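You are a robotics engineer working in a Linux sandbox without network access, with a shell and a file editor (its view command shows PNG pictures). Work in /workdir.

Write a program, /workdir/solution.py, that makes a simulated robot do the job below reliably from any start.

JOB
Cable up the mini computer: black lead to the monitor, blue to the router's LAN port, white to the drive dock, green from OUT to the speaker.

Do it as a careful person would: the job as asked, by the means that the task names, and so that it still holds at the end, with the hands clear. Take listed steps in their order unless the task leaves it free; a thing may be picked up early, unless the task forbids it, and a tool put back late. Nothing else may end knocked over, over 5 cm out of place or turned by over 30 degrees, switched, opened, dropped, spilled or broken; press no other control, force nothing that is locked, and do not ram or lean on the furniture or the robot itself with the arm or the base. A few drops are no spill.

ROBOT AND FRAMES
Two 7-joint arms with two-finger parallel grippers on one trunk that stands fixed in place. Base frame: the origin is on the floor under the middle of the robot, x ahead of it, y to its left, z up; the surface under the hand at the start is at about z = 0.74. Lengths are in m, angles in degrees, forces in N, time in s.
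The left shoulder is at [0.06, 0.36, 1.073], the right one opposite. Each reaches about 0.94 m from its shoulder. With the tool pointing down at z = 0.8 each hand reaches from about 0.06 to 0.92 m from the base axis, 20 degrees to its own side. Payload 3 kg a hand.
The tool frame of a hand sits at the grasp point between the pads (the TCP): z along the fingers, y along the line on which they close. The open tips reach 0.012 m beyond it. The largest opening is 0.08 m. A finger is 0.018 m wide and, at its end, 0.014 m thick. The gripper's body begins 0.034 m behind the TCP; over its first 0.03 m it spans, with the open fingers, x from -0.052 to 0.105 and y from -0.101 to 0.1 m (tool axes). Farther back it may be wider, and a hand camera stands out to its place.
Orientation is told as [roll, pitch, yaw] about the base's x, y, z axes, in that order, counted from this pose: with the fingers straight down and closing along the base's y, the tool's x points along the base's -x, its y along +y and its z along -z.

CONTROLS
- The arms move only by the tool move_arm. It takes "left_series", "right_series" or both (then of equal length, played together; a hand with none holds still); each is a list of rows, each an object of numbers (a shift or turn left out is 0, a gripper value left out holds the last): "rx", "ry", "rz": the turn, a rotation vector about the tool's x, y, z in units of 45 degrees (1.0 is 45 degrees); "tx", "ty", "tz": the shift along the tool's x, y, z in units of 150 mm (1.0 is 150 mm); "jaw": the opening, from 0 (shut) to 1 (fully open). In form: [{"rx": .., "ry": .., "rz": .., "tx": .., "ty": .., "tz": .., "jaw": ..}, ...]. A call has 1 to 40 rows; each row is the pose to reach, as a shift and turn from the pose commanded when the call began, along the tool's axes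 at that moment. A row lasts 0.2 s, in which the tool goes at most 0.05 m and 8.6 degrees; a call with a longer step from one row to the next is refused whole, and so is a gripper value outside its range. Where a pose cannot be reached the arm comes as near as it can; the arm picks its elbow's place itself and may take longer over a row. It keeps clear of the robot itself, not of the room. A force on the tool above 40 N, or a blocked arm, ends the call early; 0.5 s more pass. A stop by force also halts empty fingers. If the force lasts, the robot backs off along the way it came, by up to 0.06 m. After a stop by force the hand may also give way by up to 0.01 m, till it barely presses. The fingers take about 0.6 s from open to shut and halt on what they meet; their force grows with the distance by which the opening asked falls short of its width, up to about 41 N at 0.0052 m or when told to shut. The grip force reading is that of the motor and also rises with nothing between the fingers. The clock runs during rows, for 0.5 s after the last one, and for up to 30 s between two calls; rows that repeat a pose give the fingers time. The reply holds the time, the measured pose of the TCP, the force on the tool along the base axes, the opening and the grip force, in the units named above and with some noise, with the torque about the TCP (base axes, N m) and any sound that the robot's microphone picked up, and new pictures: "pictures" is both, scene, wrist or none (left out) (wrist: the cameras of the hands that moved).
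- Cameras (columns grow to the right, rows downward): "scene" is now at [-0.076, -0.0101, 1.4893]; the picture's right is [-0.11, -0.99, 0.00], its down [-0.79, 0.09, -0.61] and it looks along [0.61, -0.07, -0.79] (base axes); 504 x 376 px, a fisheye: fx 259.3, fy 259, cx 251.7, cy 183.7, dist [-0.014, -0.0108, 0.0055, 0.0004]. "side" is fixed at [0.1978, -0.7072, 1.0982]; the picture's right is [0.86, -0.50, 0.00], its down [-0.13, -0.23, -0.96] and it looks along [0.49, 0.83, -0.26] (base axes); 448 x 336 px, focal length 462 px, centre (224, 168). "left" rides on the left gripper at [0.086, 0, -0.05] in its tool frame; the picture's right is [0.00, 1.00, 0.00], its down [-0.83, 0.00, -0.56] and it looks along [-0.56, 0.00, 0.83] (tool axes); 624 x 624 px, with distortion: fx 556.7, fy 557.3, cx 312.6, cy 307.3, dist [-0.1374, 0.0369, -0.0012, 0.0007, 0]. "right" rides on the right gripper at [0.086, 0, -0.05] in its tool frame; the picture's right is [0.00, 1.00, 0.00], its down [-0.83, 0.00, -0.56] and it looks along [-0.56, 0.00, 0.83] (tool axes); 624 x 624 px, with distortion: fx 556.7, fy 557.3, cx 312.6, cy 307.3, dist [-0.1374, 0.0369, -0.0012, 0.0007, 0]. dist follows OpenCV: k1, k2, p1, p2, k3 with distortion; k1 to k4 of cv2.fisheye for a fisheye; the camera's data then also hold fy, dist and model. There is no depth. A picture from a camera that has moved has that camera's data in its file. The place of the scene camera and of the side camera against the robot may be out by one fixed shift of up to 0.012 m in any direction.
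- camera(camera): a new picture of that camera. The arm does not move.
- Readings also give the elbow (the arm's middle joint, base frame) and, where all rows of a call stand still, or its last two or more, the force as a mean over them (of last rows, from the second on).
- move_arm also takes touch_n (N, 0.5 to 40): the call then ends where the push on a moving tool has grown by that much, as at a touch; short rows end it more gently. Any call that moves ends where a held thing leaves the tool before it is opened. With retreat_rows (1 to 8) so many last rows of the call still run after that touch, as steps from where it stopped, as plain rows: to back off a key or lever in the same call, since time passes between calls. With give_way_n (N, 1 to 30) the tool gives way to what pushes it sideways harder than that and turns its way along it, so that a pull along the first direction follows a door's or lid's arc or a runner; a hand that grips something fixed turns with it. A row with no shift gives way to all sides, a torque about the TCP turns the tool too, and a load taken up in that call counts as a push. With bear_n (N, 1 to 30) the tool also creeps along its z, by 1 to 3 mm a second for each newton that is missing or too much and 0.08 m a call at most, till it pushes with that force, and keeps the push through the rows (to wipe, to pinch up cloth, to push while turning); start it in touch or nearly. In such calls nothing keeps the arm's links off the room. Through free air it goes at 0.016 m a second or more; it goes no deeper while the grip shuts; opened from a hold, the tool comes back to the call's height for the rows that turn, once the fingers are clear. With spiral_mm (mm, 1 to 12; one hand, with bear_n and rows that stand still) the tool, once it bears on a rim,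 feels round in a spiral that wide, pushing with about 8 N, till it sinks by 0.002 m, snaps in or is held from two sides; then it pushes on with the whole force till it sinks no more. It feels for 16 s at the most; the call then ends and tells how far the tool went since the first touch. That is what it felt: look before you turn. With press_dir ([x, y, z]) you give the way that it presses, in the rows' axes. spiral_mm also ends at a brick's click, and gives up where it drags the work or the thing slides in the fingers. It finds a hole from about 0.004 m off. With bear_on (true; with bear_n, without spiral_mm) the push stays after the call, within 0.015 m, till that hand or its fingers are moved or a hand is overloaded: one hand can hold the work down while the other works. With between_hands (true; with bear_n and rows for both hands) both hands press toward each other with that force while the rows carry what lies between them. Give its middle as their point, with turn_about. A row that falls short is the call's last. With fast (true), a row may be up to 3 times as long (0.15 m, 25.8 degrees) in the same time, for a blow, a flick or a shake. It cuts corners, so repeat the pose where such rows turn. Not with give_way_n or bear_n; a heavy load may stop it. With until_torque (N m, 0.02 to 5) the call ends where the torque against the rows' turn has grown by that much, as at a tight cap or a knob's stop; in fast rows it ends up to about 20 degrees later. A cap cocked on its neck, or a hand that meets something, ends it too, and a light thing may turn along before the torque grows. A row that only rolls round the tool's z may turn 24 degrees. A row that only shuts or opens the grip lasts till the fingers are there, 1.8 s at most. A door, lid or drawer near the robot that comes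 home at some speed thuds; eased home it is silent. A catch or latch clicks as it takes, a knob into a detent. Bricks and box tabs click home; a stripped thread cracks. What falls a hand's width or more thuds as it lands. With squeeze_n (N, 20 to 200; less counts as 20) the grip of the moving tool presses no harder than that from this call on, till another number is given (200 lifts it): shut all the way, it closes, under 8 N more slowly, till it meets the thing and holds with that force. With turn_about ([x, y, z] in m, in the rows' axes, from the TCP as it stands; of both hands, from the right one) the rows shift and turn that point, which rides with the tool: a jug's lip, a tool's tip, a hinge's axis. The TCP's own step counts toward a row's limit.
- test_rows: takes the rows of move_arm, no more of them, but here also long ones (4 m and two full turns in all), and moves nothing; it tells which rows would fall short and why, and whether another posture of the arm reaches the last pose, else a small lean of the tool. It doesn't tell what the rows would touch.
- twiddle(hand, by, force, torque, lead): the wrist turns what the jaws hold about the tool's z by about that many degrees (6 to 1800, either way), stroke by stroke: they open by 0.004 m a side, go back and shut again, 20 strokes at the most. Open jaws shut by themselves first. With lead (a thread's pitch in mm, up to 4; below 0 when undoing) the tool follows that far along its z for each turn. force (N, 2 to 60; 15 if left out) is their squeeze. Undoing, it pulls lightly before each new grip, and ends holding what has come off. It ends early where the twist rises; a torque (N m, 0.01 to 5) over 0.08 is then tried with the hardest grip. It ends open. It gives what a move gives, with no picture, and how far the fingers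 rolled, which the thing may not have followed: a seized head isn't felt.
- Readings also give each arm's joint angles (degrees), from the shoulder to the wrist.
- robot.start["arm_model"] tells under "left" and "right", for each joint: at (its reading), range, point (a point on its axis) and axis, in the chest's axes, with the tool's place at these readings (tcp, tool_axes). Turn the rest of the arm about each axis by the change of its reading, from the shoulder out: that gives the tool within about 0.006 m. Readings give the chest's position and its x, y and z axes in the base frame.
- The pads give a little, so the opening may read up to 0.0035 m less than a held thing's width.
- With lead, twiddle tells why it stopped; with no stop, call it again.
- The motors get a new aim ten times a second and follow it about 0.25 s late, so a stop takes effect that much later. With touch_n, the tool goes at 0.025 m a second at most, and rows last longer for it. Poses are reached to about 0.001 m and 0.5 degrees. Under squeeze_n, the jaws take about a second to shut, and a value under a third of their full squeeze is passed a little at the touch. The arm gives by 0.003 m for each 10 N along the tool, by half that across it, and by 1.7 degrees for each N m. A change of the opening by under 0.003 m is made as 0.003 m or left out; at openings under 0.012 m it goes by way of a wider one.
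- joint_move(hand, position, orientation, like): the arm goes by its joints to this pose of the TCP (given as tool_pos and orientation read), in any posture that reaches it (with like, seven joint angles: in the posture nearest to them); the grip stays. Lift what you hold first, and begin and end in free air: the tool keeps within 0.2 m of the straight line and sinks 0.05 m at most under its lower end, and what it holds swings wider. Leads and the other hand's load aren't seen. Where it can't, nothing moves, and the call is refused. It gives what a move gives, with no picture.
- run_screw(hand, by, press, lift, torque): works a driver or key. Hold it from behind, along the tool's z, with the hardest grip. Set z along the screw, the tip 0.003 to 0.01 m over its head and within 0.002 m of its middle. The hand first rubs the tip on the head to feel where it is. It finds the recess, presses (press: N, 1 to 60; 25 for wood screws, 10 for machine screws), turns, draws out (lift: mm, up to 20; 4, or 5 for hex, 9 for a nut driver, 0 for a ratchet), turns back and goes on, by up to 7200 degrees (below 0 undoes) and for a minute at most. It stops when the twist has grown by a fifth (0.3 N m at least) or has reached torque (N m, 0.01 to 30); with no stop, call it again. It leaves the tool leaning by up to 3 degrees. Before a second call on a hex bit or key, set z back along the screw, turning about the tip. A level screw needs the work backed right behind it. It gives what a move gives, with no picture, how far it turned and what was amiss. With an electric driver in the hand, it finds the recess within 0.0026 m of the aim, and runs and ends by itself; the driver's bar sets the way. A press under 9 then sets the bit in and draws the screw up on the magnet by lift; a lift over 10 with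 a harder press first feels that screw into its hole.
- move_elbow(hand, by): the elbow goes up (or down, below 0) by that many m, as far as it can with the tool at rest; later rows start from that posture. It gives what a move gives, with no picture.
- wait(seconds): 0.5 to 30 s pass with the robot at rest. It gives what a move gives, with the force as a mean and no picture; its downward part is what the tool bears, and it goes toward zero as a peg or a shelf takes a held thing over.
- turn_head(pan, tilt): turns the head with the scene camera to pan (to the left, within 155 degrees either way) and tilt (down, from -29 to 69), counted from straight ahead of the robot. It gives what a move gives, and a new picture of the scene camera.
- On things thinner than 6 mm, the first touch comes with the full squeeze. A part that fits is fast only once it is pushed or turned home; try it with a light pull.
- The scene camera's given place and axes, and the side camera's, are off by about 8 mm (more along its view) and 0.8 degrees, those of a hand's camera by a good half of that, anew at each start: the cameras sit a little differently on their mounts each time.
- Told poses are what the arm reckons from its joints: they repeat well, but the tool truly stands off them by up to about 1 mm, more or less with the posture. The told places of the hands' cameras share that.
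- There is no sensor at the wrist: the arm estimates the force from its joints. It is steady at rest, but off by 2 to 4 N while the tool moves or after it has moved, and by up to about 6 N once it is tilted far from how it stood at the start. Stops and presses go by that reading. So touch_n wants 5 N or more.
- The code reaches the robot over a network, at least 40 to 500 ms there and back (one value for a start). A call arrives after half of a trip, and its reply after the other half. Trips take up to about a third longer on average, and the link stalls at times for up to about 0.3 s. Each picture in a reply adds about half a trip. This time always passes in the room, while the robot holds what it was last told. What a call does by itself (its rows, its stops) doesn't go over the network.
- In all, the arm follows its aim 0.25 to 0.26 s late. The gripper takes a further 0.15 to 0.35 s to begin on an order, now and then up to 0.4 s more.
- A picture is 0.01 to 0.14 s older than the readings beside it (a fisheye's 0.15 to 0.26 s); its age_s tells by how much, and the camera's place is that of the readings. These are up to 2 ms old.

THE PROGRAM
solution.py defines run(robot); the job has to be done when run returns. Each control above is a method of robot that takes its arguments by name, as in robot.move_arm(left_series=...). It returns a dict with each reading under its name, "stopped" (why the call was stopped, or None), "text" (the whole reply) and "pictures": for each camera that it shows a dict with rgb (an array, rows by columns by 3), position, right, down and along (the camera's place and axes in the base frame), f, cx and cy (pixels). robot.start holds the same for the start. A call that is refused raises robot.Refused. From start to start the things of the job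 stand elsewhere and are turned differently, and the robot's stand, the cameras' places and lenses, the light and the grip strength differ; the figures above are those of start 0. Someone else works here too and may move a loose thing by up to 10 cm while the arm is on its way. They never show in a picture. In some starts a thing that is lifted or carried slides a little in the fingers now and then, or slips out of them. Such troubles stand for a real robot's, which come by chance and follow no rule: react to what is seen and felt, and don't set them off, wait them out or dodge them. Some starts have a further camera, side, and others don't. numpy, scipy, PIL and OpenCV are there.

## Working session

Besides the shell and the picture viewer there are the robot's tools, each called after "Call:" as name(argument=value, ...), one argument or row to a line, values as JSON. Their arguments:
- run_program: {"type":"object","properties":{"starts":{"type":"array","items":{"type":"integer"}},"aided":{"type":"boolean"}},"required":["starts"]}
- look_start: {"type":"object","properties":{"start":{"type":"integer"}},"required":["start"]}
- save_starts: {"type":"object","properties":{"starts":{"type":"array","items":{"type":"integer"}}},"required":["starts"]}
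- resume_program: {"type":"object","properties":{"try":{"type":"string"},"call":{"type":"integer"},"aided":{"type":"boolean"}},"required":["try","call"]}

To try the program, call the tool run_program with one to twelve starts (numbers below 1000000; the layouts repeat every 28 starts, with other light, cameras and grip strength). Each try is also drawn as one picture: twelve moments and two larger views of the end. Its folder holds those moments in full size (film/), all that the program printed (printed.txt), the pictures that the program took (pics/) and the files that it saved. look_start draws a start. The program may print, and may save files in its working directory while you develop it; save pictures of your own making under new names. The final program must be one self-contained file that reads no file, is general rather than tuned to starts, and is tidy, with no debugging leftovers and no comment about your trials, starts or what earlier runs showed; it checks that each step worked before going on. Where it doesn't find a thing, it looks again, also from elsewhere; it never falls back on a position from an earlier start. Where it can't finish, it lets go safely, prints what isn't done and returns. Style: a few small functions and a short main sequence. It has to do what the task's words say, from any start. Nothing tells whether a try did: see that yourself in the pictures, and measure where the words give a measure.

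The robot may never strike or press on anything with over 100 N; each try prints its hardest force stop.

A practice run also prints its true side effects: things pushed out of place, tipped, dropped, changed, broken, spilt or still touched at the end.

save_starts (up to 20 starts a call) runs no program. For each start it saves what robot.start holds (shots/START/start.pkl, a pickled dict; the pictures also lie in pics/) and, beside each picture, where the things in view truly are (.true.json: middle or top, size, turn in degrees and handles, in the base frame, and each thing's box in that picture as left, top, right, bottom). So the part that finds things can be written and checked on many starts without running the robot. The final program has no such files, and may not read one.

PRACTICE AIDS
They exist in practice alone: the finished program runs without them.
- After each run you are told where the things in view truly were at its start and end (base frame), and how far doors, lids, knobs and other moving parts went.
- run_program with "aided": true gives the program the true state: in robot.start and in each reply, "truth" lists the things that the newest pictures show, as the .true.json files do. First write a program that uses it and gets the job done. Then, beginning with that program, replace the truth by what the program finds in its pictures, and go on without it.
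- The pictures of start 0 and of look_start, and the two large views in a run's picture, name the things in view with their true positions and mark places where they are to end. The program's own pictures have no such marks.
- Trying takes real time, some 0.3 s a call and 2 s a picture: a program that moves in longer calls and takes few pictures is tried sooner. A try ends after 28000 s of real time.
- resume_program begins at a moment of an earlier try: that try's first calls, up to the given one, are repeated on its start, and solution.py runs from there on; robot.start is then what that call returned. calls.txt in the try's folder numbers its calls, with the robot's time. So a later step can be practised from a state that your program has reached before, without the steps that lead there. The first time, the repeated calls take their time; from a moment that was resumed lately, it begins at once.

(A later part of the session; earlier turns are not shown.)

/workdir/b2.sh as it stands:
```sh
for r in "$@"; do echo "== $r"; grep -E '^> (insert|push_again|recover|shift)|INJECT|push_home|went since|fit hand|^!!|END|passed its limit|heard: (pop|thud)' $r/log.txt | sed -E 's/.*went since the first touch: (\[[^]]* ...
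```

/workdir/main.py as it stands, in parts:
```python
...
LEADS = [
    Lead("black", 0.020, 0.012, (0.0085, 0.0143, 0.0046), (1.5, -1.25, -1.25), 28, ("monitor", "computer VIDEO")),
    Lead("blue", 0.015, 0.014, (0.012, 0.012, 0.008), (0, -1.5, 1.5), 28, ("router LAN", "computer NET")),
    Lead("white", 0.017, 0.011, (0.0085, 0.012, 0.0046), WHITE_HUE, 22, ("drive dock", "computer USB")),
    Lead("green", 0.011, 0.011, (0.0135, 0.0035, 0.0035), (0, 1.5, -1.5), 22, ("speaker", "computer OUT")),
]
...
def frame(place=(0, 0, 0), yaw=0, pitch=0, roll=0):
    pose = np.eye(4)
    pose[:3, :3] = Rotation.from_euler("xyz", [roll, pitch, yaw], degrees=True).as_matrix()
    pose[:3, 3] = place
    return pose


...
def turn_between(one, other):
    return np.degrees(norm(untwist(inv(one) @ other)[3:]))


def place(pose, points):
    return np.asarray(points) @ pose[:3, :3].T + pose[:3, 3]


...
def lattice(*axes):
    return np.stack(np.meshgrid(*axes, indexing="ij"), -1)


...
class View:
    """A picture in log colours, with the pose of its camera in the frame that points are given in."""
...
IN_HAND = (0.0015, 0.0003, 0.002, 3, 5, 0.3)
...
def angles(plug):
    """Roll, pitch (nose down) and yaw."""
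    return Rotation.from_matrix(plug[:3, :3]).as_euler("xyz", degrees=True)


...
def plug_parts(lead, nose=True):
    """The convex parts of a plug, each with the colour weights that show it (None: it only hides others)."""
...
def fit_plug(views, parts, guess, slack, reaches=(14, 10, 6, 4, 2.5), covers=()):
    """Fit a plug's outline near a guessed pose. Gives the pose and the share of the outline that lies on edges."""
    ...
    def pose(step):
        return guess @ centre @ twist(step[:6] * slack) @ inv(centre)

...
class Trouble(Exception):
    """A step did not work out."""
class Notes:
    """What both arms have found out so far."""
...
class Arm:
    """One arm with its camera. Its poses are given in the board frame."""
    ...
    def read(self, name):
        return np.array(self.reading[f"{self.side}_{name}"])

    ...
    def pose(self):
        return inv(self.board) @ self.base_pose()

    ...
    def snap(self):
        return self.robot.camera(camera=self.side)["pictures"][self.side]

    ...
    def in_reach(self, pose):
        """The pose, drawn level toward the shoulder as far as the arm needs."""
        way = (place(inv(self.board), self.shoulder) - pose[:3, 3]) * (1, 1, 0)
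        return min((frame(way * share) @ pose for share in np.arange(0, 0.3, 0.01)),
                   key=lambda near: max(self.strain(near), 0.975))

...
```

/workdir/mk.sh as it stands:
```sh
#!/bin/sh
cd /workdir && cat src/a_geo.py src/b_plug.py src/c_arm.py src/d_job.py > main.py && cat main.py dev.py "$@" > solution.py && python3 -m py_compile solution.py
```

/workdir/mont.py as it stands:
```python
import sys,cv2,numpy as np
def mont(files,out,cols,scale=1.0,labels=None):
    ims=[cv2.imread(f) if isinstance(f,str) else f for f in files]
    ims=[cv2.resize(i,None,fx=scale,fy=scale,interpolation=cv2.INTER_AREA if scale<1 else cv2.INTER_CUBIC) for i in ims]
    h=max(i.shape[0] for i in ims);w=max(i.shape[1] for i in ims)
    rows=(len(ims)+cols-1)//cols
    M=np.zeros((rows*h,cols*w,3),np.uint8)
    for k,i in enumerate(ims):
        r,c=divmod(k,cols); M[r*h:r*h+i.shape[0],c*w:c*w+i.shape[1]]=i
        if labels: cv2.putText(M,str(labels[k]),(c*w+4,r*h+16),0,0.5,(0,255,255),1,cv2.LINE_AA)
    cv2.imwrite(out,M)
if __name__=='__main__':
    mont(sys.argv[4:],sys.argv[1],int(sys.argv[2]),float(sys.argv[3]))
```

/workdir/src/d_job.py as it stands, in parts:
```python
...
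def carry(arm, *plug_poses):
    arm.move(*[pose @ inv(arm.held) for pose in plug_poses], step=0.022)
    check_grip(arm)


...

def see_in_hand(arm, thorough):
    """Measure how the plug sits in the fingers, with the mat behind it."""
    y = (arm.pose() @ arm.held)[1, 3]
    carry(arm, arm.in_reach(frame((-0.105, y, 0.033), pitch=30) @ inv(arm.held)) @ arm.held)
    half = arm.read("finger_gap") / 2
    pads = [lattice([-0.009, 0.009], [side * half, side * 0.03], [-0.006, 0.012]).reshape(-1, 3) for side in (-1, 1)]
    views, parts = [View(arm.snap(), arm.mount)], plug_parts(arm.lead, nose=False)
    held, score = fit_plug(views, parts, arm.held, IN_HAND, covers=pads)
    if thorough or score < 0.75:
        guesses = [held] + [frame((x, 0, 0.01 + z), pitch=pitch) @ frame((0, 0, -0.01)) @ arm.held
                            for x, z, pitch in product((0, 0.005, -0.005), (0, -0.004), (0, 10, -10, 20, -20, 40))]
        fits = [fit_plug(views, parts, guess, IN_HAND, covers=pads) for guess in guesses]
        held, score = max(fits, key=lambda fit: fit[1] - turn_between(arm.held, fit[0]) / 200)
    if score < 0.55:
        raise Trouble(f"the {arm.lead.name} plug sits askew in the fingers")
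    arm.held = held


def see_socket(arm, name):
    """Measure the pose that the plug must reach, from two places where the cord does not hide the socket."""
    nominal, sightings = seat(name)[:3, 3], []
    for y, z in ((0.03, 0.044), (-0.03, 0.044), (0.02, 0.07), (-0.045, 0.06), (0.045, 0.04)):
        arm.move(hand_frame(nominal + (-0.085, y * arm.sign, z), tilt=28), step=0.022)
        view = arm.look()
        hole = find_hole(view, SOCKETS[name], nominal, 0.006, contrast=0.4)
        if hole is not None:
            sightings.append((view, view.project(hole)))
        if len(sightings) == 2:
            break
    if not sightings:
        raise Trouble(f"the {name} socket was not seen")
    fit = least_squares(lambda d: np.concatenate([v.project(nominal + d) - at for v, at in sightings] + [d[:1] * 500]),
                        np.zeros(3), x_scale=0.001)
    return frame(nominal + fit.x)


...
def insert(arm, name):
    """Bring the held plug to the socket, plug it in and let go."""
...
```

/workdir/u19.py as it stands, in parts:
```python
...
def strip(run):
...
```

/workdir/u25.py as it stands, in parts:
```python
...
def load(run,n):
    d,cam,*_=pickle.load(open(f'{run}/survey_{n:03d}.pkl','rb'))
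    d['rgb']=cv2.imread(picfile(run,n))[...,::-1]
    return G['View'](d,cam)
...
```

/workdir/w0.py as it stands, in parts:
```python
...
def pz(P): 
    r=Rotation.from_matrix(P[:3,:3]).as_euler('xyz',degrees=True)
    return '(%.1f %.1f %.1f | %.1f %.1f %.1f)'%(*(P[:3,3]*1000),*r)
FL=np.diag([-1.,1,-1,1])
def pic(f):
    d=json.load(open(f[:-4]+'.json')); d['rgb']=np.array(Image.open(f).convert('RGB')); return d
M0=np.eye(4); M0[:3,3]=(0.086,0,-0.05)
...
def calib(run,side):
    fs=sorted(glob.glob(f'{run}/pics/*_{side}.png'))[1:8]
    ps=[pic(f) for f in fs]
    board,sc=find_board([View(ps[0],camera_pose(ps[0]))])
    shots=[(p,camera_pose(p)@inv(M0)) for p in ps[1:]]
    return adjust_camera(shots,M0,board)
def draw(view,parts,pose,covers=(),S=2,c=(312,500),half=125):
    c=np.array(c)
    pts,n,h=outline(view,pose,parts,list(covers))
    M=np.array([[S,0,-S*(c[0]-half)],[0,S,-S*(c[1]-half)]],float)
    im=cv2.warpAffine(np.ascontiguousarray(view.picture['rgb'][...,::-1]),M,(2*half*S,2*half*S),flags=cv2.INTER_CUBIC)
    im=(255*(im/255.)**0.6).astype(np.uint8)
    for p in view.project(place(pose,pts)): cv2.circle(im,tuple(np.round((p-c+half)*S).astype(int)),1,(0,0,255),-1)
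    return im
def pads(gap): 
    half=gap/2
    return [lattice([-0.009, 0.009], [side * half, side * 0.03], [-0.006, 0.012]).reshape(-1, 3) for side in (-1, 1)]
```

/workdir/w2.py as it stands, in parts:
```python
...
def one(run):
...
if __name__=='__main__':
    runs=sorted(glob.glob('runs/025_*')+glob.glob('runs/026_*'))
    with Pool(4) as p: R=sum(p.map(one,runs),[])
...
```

```bash
cd /workdir && cat > dep2.py <<'E'
import numpy as np
D={7013:[(0.803,0.476),(0.777,0.232),(0.787,0.305),(0.775,0.198),(0.752,0.002),(0.77,0.164),(0.74,-0.127),(0.769,0.13)],
7014:[(0.759,0.392),(0.768,0.147),(0.767,0.221),(0.771,0.113),(0.774,-0.084),(0.77,0.078),(0.781,-0.214),(0.773,0.045)],
7015:[(0.73,0.368),(0.756,0.125),(0.75,0.199),(0.762,0.092),(0.78,-0.106),(0.763,0.056),(0.797,-0.234),(0.77,0.024)],
7018:[(0.82,0.444),(0.812,0.2),(0.816,0.273),(0.813,0.165),(0.803,-0.032),(0.809,0.13),(0.8,-0.162),(0.81,0.097)],
7019:[(0.769,0.363),(0.766,0.118),(0.768,0.192),(0.767,0.084),(0.762,-0.114),(0.765,0.049),(0.763,-0.243),(0.767,0.015)],
7021:[(0.744,0.39),(0.757,0.145),(0.754,0.219),(0.76,0.111),(0.768,-0.087),(0.76,0.076),(0.776,-0.216),(0.764,0.043)],
7022:[(0.772,0.423),(0.783,0.177),(0.781,0.252),(0.786,0.143),(0.791,-0.054),(0.785,0.108),(0.8,-0.183),(0.789,0.075)],
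7026:[(0.727,0.375),(0.725,0.13),(0.728,0.204),(0.727,0.096),(0.724,-0.102),(0.725,0.061),(0.725,-0.232),(0.727,0.028)],
7980:[(0.745,0.304),(0.737,0.06),(0.742,0.133),(0.739,0.025),(0.729,-0.173),(0.735,-0.01),(0.728,-0.302),(0.737,-0.043)],
7981:[(0.804,0.361),(0.776,0.117),(0.786,0.191),(0.774,0.084),(0.748,-0.112),(0.767,0.049),(0.736,-0.241),(0.766,0.016)],
7989:[(0.793,0.396),(0.791,0.152),(0.794,0.225),(0.793,0.118),(0.788,-0.08),(0.791,0.082),(0.789,-0.21),(0.793,0.049)],
7992:[(0.799,0.303),(0.773,0.059),(0.782,0.133),(0.771,0.025),(0.746,-0.171),(0.765,-0.009),(0.735,-0.3),(0.764,-0.043)]}
home=np.array([8.5,8.5,12,12,8.5,8.5,13.5,13.5])/2; ys=np.array([312,66,140,32,-165,-2,-295,-36])
for k,p in D.items():
    p=np.array(p)*1000; a=np.arctan(np.polyfit(p[:,1],p[:,0]-home,1)[0])
    d=p@[np.cos(a),-np.sin(a)]-home; y=p@[np.sin(a),np.cos(a)]-ys
    print(k,'depth off',np.round(d-np.median(d),1),'worst y',round(abs(y-np.median(y)).max(),1))
E
python3 dep2.py; cat > w9.py <<'E'
from w0 import *
import w2
R=[r for r in w2.one('runs/037_start7992') if r['lead']=='black']
lead=LEADS[0]; parts=plug_parts(lead,nose=False); P=pads(0.019); ims=[];lab=[]
for r in R:
    v=[View(pic(r['f']),r['mount'])]; g=r['guess'].copy(); g[1,3]=0
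    h,s=fit_plug(v,parts,g,IN_HAND,covers=P)
    gs=[h]+[frame((x,0,0.01+z),pitch=q)@frame((0,0,-0.01))@g for x,z,q in product((0,0.005,-0.005),(0,-0.004),(0,10,-10,20,-20,40))]
    H,S=max([fit_plug(v,parts,q,IN_HAND,covers=P) for q in gs],key=lambda fit:fit[1]-turn_between(g,fit[0])/200)
    print(r['f'][-12:],r['name'],'guess',pz(FL@r['guess']),'first %.2f'%s,'multi',pz(FL@H),'%.2f turn %.0f'%(S,turn_between(g,H)))
    ims.append(draw(v[0],parts,H,P,c=(312,480),half=144)); lab.append(r['f'][-12:])
mont(ims,'v/w9.png',6,0.45,lab)
E
python3 w9.py; ls runs/037_start7992/pics | grep left.png | sed -n 14,62p | cut -c1-3 | tr '\n' ' '
```

```text
7013 depth off [-0.5  0.   0.3 -0.1 -0.   0.4 -0.5  0.6] worst y 0.4
7014 depth off [-0.8  0.6  0.1  0.8 -0.6  0.4 -0.2 -0.1] worst y 0.9
7015 depth off [-0.2 -0.1  0.1  0.7 -0.7 -0.4  0.2  0.7] worst y 1.5
7018 depth off [-0.7  0.4 -0.   1.   0.1  0.  -0.6 -0.2] worst y 1.1
7019 depth off [-0.1  0.3 -0.5  0.1 -0.4  0.3 -0.1  0.3] worst y 0.5
7021 depth off [-0.5  0.5 -0.7  0.   0.1  0.1 -0.8 -0. ] worst y 0.9
7022 depth off [-0.2  0.7  0.   0.5 -0.8 -0.1  0.4 -0. ] worst y 1.1
7026 depth off [-0.2 -0.4  0.3  0.1  0.3  0.1 -0.2 -0.1] worst y 0.5
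7980 depth off [-0.5 -0.4  0.4  1.  -0.7 -0.1  0.1  0.5] worst y 1.1
7981 depth off [-0.2  0.5  0.1  0.7 -0.5 -0.4  0.2 -0.1] worst y 1.0
7989 depth off [-1.  -0.2  0.2  0.4 -0.6  0.6 -0.6  0.4] worst y 1.0
7992 depth off [-0.5  0.6 -0.4  0.6 -0.9  0.1 -0.1  0.4] worst y 0.7
065_left.png monitor guess (21.3 0.4 -16.5 | -3.0 15.5 -0.2) first 0.89 multi (20.6 -0.5 -17.0 | -1.8 13.2 -0.9) 0.94 turn 3
123_left.png computer VIDEO guess (20.0 0.4 -21.8 | -6.3 21.0 -0.3) first 0.65 multi (17.1 -0.3 -30.9 | -4.6 40.2 -0.2) 0.82 turn 19
155_left.png computer VIDEO guess (17.3 -0.4 -13.9 | -3.0 15.2 -0.0) first 0.46 multi (18.6 0.1 -19.8 | -1.9 30.7 0.3) 0.68 turn 16
185_left.png computer VIDEO guess (14.1 -0.4 -12.6 | 0.0 15.2 -0.1) first 0.42 multi (16.3 -0.3 -17.1 | -0.7 28.7 -0.1) 0.67 turn 13
217_left.png computer VIDEO guess (16.6 0.5 -15.1 | 4.8 14.9 -0.2) first 0.40 multi (17.4 0.1 -14.3 | 0.7 22.4 0.2) 0.51 turn 9
233_left.png computer VIDEO guess (18.3 -0.4 -11.9 | 0.9 17.6 0.1) first 0.47 multi (19.2 0.0 -13.1 | 0.6 18.4 -0.0) 0.64 turn 1
065 079 082 084 087 102 104 107 118 120 123 134 136 139 149 151 155 165 167 170 180 182 185 195 197 200 210 212 214 217 226 228 230 233 245 248 250 252 262 264 267 280 282 285 287 297 299 302 314 
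```

View /workdir/v/w9.png

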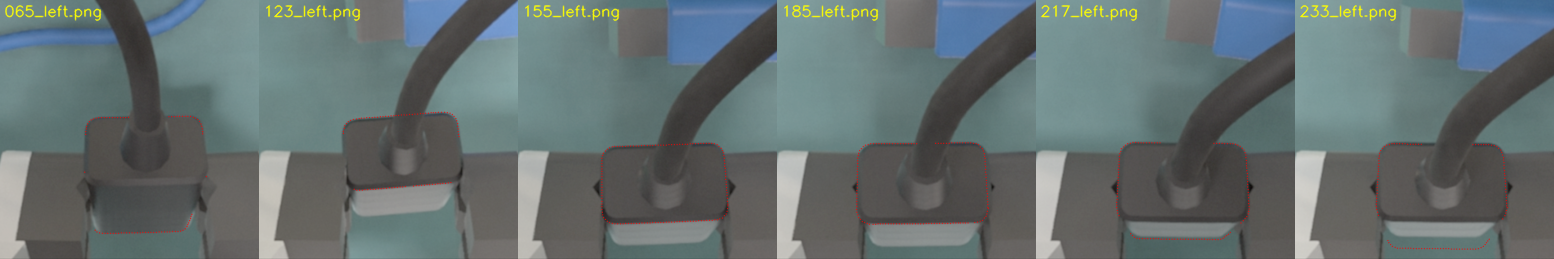

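```bash
cd /workdir && sed -i "s#runs=sorted(glob.glob('runs/025_\*')+glob.glob('runs/026_\*'))#runs=sorted(glob.glob('runs/025_*')+glob.glob('runs/026_*')+glob.glob('runs/037_*'))#; /if '7001' in/d; /^    for r in R:/d" w2.py && OMP_NUM_THREADS=1 python3 w2.py && cat > w10.py <<'E'
from w0 import *
from multiprocessing import Pool
HUES={'A':(1.5,-1.25,-1.25),'B':(2.4,-1.2,-1.2),'C':(3,-1.5,-1.5),'D':(2.6,-1.45,-1.45)}
def fit(v,lead,g,P):
    parts=plug_parts(lead,nose=False)
    h,s=fit_plug(v,parts,g,IN_HAND,covers=P); s0=s
    if s<0.75:
        gs=[h]+[frame((x,0,0.01+z),pitch=q)@frame((0,0,-0.01))@g for x,z,q in product((0,0.005,-0.005),(0,-0.004),(0,10,-10,20,-20,40))]
        h,s=max([fit_plug(v,parts,q,IN_HAND,covers=P) for q in gs],key=lambda fit:fit[1]-turn_between(g,fit[0])/200)
    return h,s,s0
def one(r):
    v=[View(pic(r['f']),r['mount'])]; g=r['guess'].copy(); g[1,3]=0
    return r,g,{k:fit(v,LEADS[0]._replace(hue=h),g,pads(0.019)) for k,h in HUES.items()}
if __name__=='__main__':
    R=[r for r in pickle.load(open('hand.pkl','rb')) if r['lead']=='black']
    with Pool(2) as p: O=p.map(one,R)
    pickle.dump(O,open('w10.pkl','wb')); np.set_printoptions(precision=2); tip=np.array([0.0085,0,0])
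    print(len(O))
    for k in HUES:
        good=[o for o in O if o[2]['A'][2]>0.75]
        d=np.array([(place(inv(o[2]['A'][0])@o[2][k][0],tip)-tip)*1000 for o in good])
        print(k,'score pct',np.percentile([o[2][k][1] for o in O],[0,5,25,50,100]),'vs A mean',d.mean(0),'sd',d.std(0),'max',abs(d).max(0))
    for r,g,F in O:
        if F['A'][2]<0.75 or F['C'][1]<0.7: print(r['f'][14:18],r['f'][-12:-9],'g %.0f'%angles(FL@g)[1],*['| %s %.0f %.2f'%(k,angles(FL@F[k][0])[1],F[k][1]) for k in HUES])
E
OMP_NUM_THREADS=1 python3 w10.py
```

```text
267
71
A score pct [0.51 0.64 0.81 0.85 0.96] vs A mean [-0. -0.  0.] sd [0. 0. 0.] max [0. 0. 0.]
B score pct [0.41 0.75 0.82 0.9  1.  ] vs A mean [ 1.34 -0.19 -0.39] sd [0.76 0.27 0.15] max [3.   0.86 0.72]
C score pct [0.46 0.75 0.84 0.9  1.  ] vs A mean [ 1.36 -0.18 -0.4 ] sd [0.78 0.27 0.15] max [3.14 0.75 0.74]
D score pct [0.48 0.7  0.83 0.89 1.  ] vs A mean [ 0.78 -0.19 -0.26] sd [0.57 0.2  0.11] max [2.92 0.63 0.59]
5032 103 g 21 | A 20 0.77 | B 20 1.00 | C 20 1.00 | D 20 1.00
7001 103 g 21 | A 20 0.65 | B 20 1.00 | C 20 1.00 | D 20 1.00
7001 122 g 20 | A 62 0.82 | B 28 0.70 | C 28 0.73 | D 28 0.71
7001 142 g 30 | A 29 0.53 | B 21 0.41 | C 21 0.46 | D 21 0.48
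7001 228 g 21 | A 26 0.60 | B 36 0.54 | C 36 0.64 | D 27 0.51
7009 105 g 21 | A 21 0.83 | B 21 0.99 | C 21 0.99 | D 21 0.92
7992 123 g 21 | A 40 0.82 | B 21 0.98 | C 21 0.98 | D 21 0.98
7992 155 g 15 | A 31 0.68 | B 20 1.00 | C 20 1.00 | D 20 0.75
7992 185 g 15 | A 29 0.67 | B 19 0.75 | C 19 0.78 | D 18 0.76
7992 217 g 15 | A 22 0.51 | B 22 0.78 | C 22 0.86 | D 22 0.68
7992 233 g 18 | A 18 0.64 | B 22 0.75 | C 22 0.74 | D 23 0.67
```

```bash
cd /workdir && python3 - <<'E'
p='src/d_job.py'; s=open(p).read()
old=s[s.index('def see_in_hand('):s.index('def see_socket(')]
new='''def fit_held(view, lead, guess, gap, thorough):
    """A held plug's pose and score. A poor fit is tried from other guesses, also by colour alone in case of glare."""
    pads = [lattice([-0.009, 0.009], [side * gap / 2, side * 0.03], [-0.006, 0.012]).reshape(-1, 3) for side in (-1, 1)]
    held, score = fit_plug([view], plug_parts(lead, nose=False), guess, IN_HAND, covers=pads)
    if score > 0.75 and not thorough:
        return held, score
    guesses = [held] + [frame((x, 0, 0.01 + z), pitch=pitch) @ frame((0, 0, -0.01)) @ guess
                        for x, z, pitch in product((0, 0.005, -0.005), (0, -0.004), (0, 10, -10, 20, -20, 40))]
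    hues = [lead.hue] + [tuple(1.5 * (lead.hue - np.mean(lead.hue)))] * (sum(lead.hue) != 0)
    fits = [fit_plug([view], plug_parts(lead._replace(hue=hue), nose=False), start, IN_HAND, covers=pads)
            for hue, start in product(hues, guesses)]
    return max(fits, key=lambda fit: fit[1] - turn_between(guess, fit[0]) / 200)


def see_in_hand(arm, thorough):
    """Measure how the plug sits in the fingers, with the mat behind it."""
    y = (arm.pose() @ arm.held)[1, 3]
    carry(arm, arm.in_reach(frame((-0.105, y, 0.033), pitch=30) @ inv(arm.held)) @ arm.held)
    held, score = fit_held(View(arm.snap(), arm.mount), arm.lead, arm.held, arm.read("finger_gap"), thorough)
    if score < 0.55:
        raise Trouble(f"the {arm.lead.name} plug sits askew in the fingers")
    arm.held = held


'''
open(p,'w').write(s.replace(old,new))
E
cat src/a_geo.py src/b_plug.py src/c_arm.py src/d_job.py > main.py; cat > w11.py <<'E'
from w0 import *
from multiprocessing import Pool
L={l.name:l for l in LEADS}
def one(r):
    lead=L[r['lead']]; v=View(pic(r['f']),r['mount']); g=r['guess'].copy()
    if abs(g[1,3])>0.0035: g[0,3]=-0.0174
    g[1,3]=0
    return r,g,fit_held(v,lead,g,lead.width-0.001,False),fit_held(v,lead,g,lead.width-0.001,True)
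if __name__=='__main__':
    with Pool(2) as p: O=p.map(one,pickle.load(open('hand.pkl','rb')))
    np.set_printoptions(precision=2)
    for n,lead in L.items():
        Q=[o for o in O if o[0]['lead']==n]; tip=np.array([lead.nose[0],0,0])
        d=np.array([(place(inv(o[2][0])@o[3][0],tip)-tip)*1000 for o in Q])
        print(n,len(Q),'score',np.percentile([o[2][1] for o in Q],[0,5,50]),'thorough vs plain, 95% of |y|,|z|',np.percentile(abs(d[:,1:]),95,axis=0))
    for r,g,(h,s),(H,S) in O:
        if s<0.7 or max(turn_between(g,h),turn_between(g,H))>9: print(r['f'][14:18],r['f'][-13:-8],r['lead'],'%.2f turn %.0f | %.2f turn %.0f'%(s,turn_between(g,h),S,turn_between(g,H)))
    ims=[];lab=[]
    for r,g,(h,s),_ in O:
        if r['lead']=='black' and ('7992' in r['f'] and '065' not in r['f'] or '7001/pics/103' in r['f']):
            ims.append(draw(View(pic(r['f']),r['mount']),plug_parts(LEADS[0],nose=False),h,pads(0.019),c=(312,520),half=104)); lab.append(r['f'][-12:-9]+' %.2f'%s)
    mont(ims,'v/w11.png',6,0.62,lab)
E
OMP_NUM_THREADS=1 python3 w11.py
```

```text
black 71 score [0.53 0.76 0.85] thorough vs plain, 95% of |y|,|z| [0.72 0.62]
blue 65 score [0.78 0.82 0.87] thorough vs plain, 95% of |y|,|z| [0.25 0.06]
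white 64 score [0.68 0.97 1.  ] thorough vs plain, 95% of |y|,|z| [0.12 0.07]
green 67 score [0.72 0.79 0.94] thorough vs plain, 95% of |y|,|z| [0.39 0.68]
5024 298_r green 0.77 turn 1 | 1.00 turn 15
7001 /142_ black 0.53 turn 2 | 0.53 turn 2
7001 /228_ black 0.60 turn 6 | 0.60 turn 6
7003 217_r white 0.68 turn 2 | 0.68 turn 2
```

View /workdir/v/w11.png

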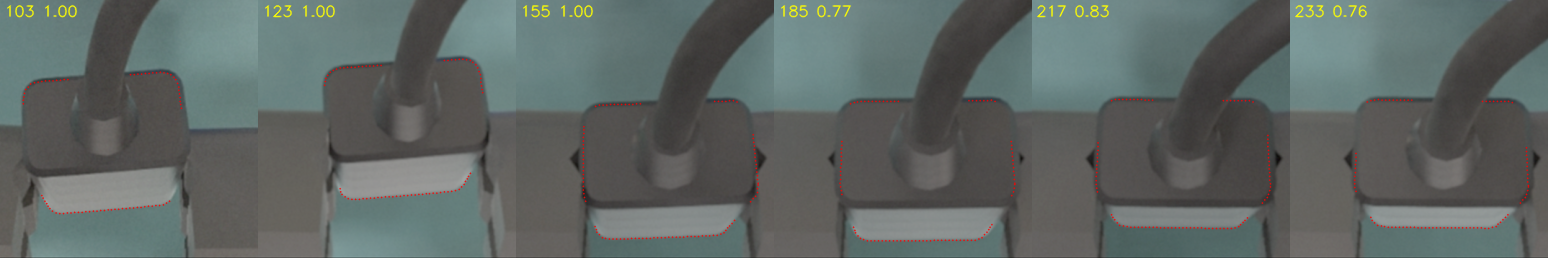

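```bash
cd /workdir && ./mk.sh && echo built
```

```text
built
```

Call:
run_program(
  starts=[7992],
  aided=true,
)

```text
start 7992: the program ran to its end; ended at 519 s after 321 calls; force stops 0; side effects: none; picture: runs/038_start7992/film.png
truly, at the start (base frame, m): black lead middle [0.721, 0.225, 0.749]; black plug middle [0.726, 0.079, 0.752], turned 174.0 degrees; black plug middle [0.684, 0.084, 0.752], turned 174.0 degrees; blue lead middle [0.645, 0.233, 0.749]; blue plug middle [0.65, 0.085, 0.753], turned 174.0 degrees; blue plug middle [0.608, 0.09, 0.753], turned 174.0 degrees; white lead middle [0.595, -0.214, 0.748]; white plug middle [0.632, -0.073, 0.751], turned -6.0 degrees; white plug middle [0.591, -0.068, 0.751], turned -6.0 degrees; green lead middle [0.671, -0.222, 0.748]; green plug middle [0.708, -0.079, 0.751], turned -6.0 degrees; green plug middle [0.667, -0.074, 0.751], turned -6.0 degrees; door lever middle [0.389, 0.572, 1.021], turned to -0.0 degrees (shut 0.0, open 40.0); speaker middle [0.793, -0.306, 0.821], turned -96.0 degrees; drive dock middle [0.807, -0.177, 0.807], turned -96.0 degrees; small monitor middle [0.86, 0.297, 0.837], turned -96.0 degrees
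truly, at the end (base frame, m): black lead middle [0.677, 0.194, 0.761]; black plug middle [0.773, 0.06, 0.78], turned -100.0 degrees; black plug middle [0.799, 0.303, 0.78], turned -94.0 degrees; blue lead middle [0.639, 0.114, 0.758]; blue plug middle [0.782, 0.133, 0.78], turned -96.0 degrees; blue plug middle [0.771, 0.025, 0.78], turned -97.0 degrees; white lead middle [0.62, -0.098, 0.759]; white plug middle [0.747, -0.171, 0.78], turned -96.0 degrees; white plug middle [0.765, -0.009, 0.78], turned -94.0 degrees; green lead middle [0.656, -0.165, 0.764]; green plug middle [0.764, -0.043, 0.78], turned -96.0 degrees; green plug middle [0.735, -0.3, 0.78], turned -97.0 degrees; door lever middle [0.389, 0.572, 1.021], turned to -0.0 degrees (shut 0.0, open 40.0); speaker middle [0.793, -0.306, 0.821], turned -96.0 degrees
truly, parts that move: door lever turns from 0 (shut) to 40 (open) degrees: -0 at the start, -0 to -0 on the way, -0 at the end
All four leads are plugged in at both ends.
```

```bash
cd /workdir && sh b2.sh runs/038_*; cp main.py solution.py; cp main.py old/main_039.py; md5sum solution.py
```

```text
== runs/038_start7992

> insert left monitor fit( 0.4 0.2 0.1 s0.76) =>SNAP True 2.0
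> insert left computer VIDEO fit( 4.2 -2.4 -0.1 s0.81) =>SNAP True 1.7
> insert left router LAN fit( 0.1 -0.0 -0.2 s0.84) =>SNAP True -1.8
> insert left computer NET fit( -0.4 -1.9 0.0 s0.94) =>SNAP True -1.3
> insert right drive dock fit( 0.0 -2.0 0.0 s0.99) =>SNAP True 0.2
> insert right computer USB fit( -0.1 -0.1 0.3 s0.99) =>SNAP True -0.1
> insert right speaker fit( -2.8 0.0 0.1 s0.89) =>SNAP True 0.8
> shift right
> insert right computer OUT fit( -1.8 -0.5 0.1 s0.92) =>SNAP True 0.5
END real 689 s
70161b6c34413a639db86692db14c26b  solution.py
```

```bash
cd /workdir && cat > w12.py <<'E'
from w0 import *
run='runs/037_start7992'
mount,board,n=calib(run,'left')
pics=sorted(os.path.basename(f)[:3] for f in glob.glob(run+'/pics/*.png') if not os.path.basename(f).startswith('000'))
cams=[l.split()[0] for l in open(run+'/calls.txt') if 'camera' in l]
print(len(pics),len(cams),{p:c for p,c in zip(pics,cams) if p in('123','155','217')})
open('x8.py','w').write(f'''
def _run(robot):
    arm=Arm(robot,'left',np.array({board.tolist()}),Notes()); arm.mount=arm.mount@np.array({(inv(M0)@mount).tolist()})
    arm.lead=LEADS[0]; arm.held=inv(arm.pose())@frame((-0.105,0.066,0.033),pitch=30); arm.held[1,3]=0
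    carry(arm,frame((-0.105,0.066,0.035))); insert(arm,'computer VIDEO')
    print(open('log.txt').read().count('went since'),'feel-arounds;',[l.strip() for l in open('log.txt') if 'fit hand' in l or 'push_home' in l])
''')
E
python3 w12.py && ./mk.sh x8.py
```

```text
107 107 {'123': '100', '155': '127', '217': '183'}
```

Call:
resume_program(
  try="037_start7992",
  call=100,
  aided=true,
)

```text
start 7992: the program ran to its end; ended at 185 s after 19 calls; force stops 0; side effects: none; picture: runs/039_start7992/film.png
truly, at the start (base frame, m): black lead middle [0.721, 0.225, 0.749]; black plug middle [0.726, 0.079, 0.752], turned 174.0 degrees; black plug middle [0.684, 0.084, 0.752], turned 174.0 degrees; blue lead middle [0.645, 0.233, 0.749]; blue plug middle [0.65, 0.085, 0.753], turned 174.0 degrees; blue plug middle [0.608, 0.09, 0.753], turned 174.0 degrees; white lead middle [0.595, -0.214, 0.748]; white plug middle [0.632, -0.073, 0.751], turned -6.0 degrees; white plug middle [0.591, -0.068, 0.751], turned -6.0 degrees; green lead middle [0.671, -0.222, 0.748]; green plug middle [0.708, -0.079, 0.751], turned -6.0 degrees; green plug middle [0.667, -0.074, 0.751], turned -6.0 degrees; door lever middle [0.389, 0.572, 1.021], turned to -0.0 degrees (shut 0.0, open 40.0); speaker middle [0.793, -0.306, 0.821], turned -96.0 degrees; drive dock middle [0.807, -0.177, 0.807], turned -96.0 degrees; small monitor middle [0.86, 0.297, 0.837], turned -96.0 degrees
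truly, at the end (base frame, m): black lead middle [0.677, 0.195, 0.763]; black plug middle [0.772, 0.06, 0.78], turned -98.0 degrees; black plug middle [0.799, 0.304, 0.78], turned -95.0 degrees; blue lead middle [0.645, 0.233, 0.749]; blue plug middle [0.649, 0.085, 0.753], turned 173.0 degrees; blue plug middle [0.608, 0.09, 0.753], turned 174.0 degrees; white lead middle [0.595, -0.214, 0.748]; white plug middle [0.632, -0.073, 0.751], turned -6.0 degrees; white plug middle [0.591, -0.068, 0.751], turned -6.0 degrees; green lead middle [0.671, -0.222, 0.748]; green plug middle [0.708, -0.079, 0.751], turned -6.0 degrees; green plug middle [0.667, -0.074, 0.751], turned -6.0 degrees; teal job board middle [0.738, -0.003, 0.766], turned -96.0 degrees; mini computer middle [0.825, -0.013, 0.777], turned -96.0 degrees; router middle [0.843, 0.148, 0.816], turned -96.0 degrees; drive dock middle [0.807, -0.177, 0.807], turned -96.0 degrees
truly, parts that move: door lever turns from 0 (shut) to 40 (open) degrees: -0 at the start, -0 to -0 on the way, -0 at the end
0 feel-arounds; ['fit hand #10 change (2.3 -0.6 -0.0 | 1.7 -0.1 -0.3) score 1.00 (first 0.64 of 75)', "= push_home (True, 'SNAP', '(4.1 -0.7 -0.3 | 0.3 0.2 -0.2)')"]
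```

Call:
resume_program(
  try="037_start7992",
  call=183,
  aided=true,
)

```text
start 7992: the program crashed; ended at 295 s after 1 calls; force stops 1, the hardest at 40 N; side effects: none; picture: runs/040_start7992/film.png
truly, at the start (base frame, m): black lead middle [0.721, 0.225, 0.749]; black plug middle [0.726, 0.079, 0.752], turned 174.0 degrees; black plug middle [0.684, 0.084, 0.752], turned 174.0 degrees; blue lead middle [0.645, 0.233, 0.749]; blue plug middle [0.65, 0.085, 0.753], turned 174.0 degrees; blue plug middle [0.608, 0.09, 0.753], turned 174.0 degrees; white lead middle [0.595, -0.214, 0.748]; white plug middle [0.632, -0.073, 0.751], turned -6.0 degrees; white plug middle [0.591, -0.068, 0.751], turned -6.0 degrees; green lead middle [0.671, -0.222, 0.748]; green plug middle [0.708, -0.079, 0.751], turned -6.0 degrees; green plug middle [0.667, -0.074, 0.751], turned -6.0 degrees; door lever middle [0.389, 0.572, 1.021], turned to -0.0 degrees (shut 0.0, open 40.0); speaker middle [0.793, -0.306, 0.821], turned -96.0 degrees; drive dock middle [0.807, -0.177, 0.807], turned -96.0 degrees; small monitor middle [0.86, 0.297, 0.837], turned -96.0 degrees
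truly, at the end (base frame, m): black lead middle [0.651, 0.222, 0.759]; black plug middle [0.675, 0.044, 0.754], turned -153.0 degrees; blue lead middle [0.645, 0.234, 0.749]; blue plug middle [0.651, 0.087, 0.753], turned 176.0 degrees; blue plug middle [0.608, 0.09, 0.753], turned 174.0 degrees; white lead middle [0.595, -0.214, 0.748]; white plug middle [0.632, -0.073, 0.751], turned -6.0 degrees; white plug middle [0.591, -0.068, 0.751], turned -6.0 degrees; green lead middle [0.671, -0.222, 0.748]; green plug middle [0.708, -0.079, 0.751], turned -6.0 degrees; green plug middle [0.667, -0.074, 0.751], turned -6.0 degrees; teal job board middle [0.738, -0.003, 0.766], turned -96.0 degrees; mini computer middle [0.825, -0.013, 0.777], turned -96.0 degrees; router middle [0.843, 0.148, 0.816], turned -96.0 degrees; drive dock middle [0.807, -0.177, 0.807], turned -96.0 degrees; small monitor middle [0.859, 0.297, 0.837], turned -97.0 degrees
truly, parts that move: door lever turns from 0 (shut) to 40 (open) degrees: -0 at the start, -0 to -0 on the way, -0 at the end
Traceback (most recent call last):
  File "solution.py", line 1196, in run
    try: _run(Spy(robot))
         ~~~~^^^^^^^^^^^^
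  File "solution.py", line 1202, in _run
    carry(arm,frame((-0.105,0.066,0.035))); insert(arm,'computer VIDEO')
    ~~~~~^^^^^^^^^^^^^^^^^^^^^^^^^^^^^^^^^
  File "solution.py", line 858, in carry
    check_grip(arm)
    ~~~~~~~~~~^^^^^
  File "solution.py", line 853, in check_grip
    raise Trouble(f"the {lead.name} plug is not between the fingers")
<run_path>.Trouble: the black plug is not between the fingers
```

```bash
cd /workdir && cp main.py solution.py && md5sum solution.py old/main_039.py
```

```text
70161b6c34413a639db86692db14c26b  solution.py
70161b6c34413a639db86692db14c26b  old/main_039.py
```

```bash
cd /workdir && md5sum solution.py main.py old/main_039.py && wc -l solution.py && python3 -c "import ast;ast.parse(open('solution.py').read());print('ok')"
```

```text
70161b6c34413a639db86692db14c26b  solution.py
70161b6c34413a639db86692db14c26b  main.py
70161b6c34413a639db86692db14c26b  old/main_039.py
1094 solution.py
ok
```

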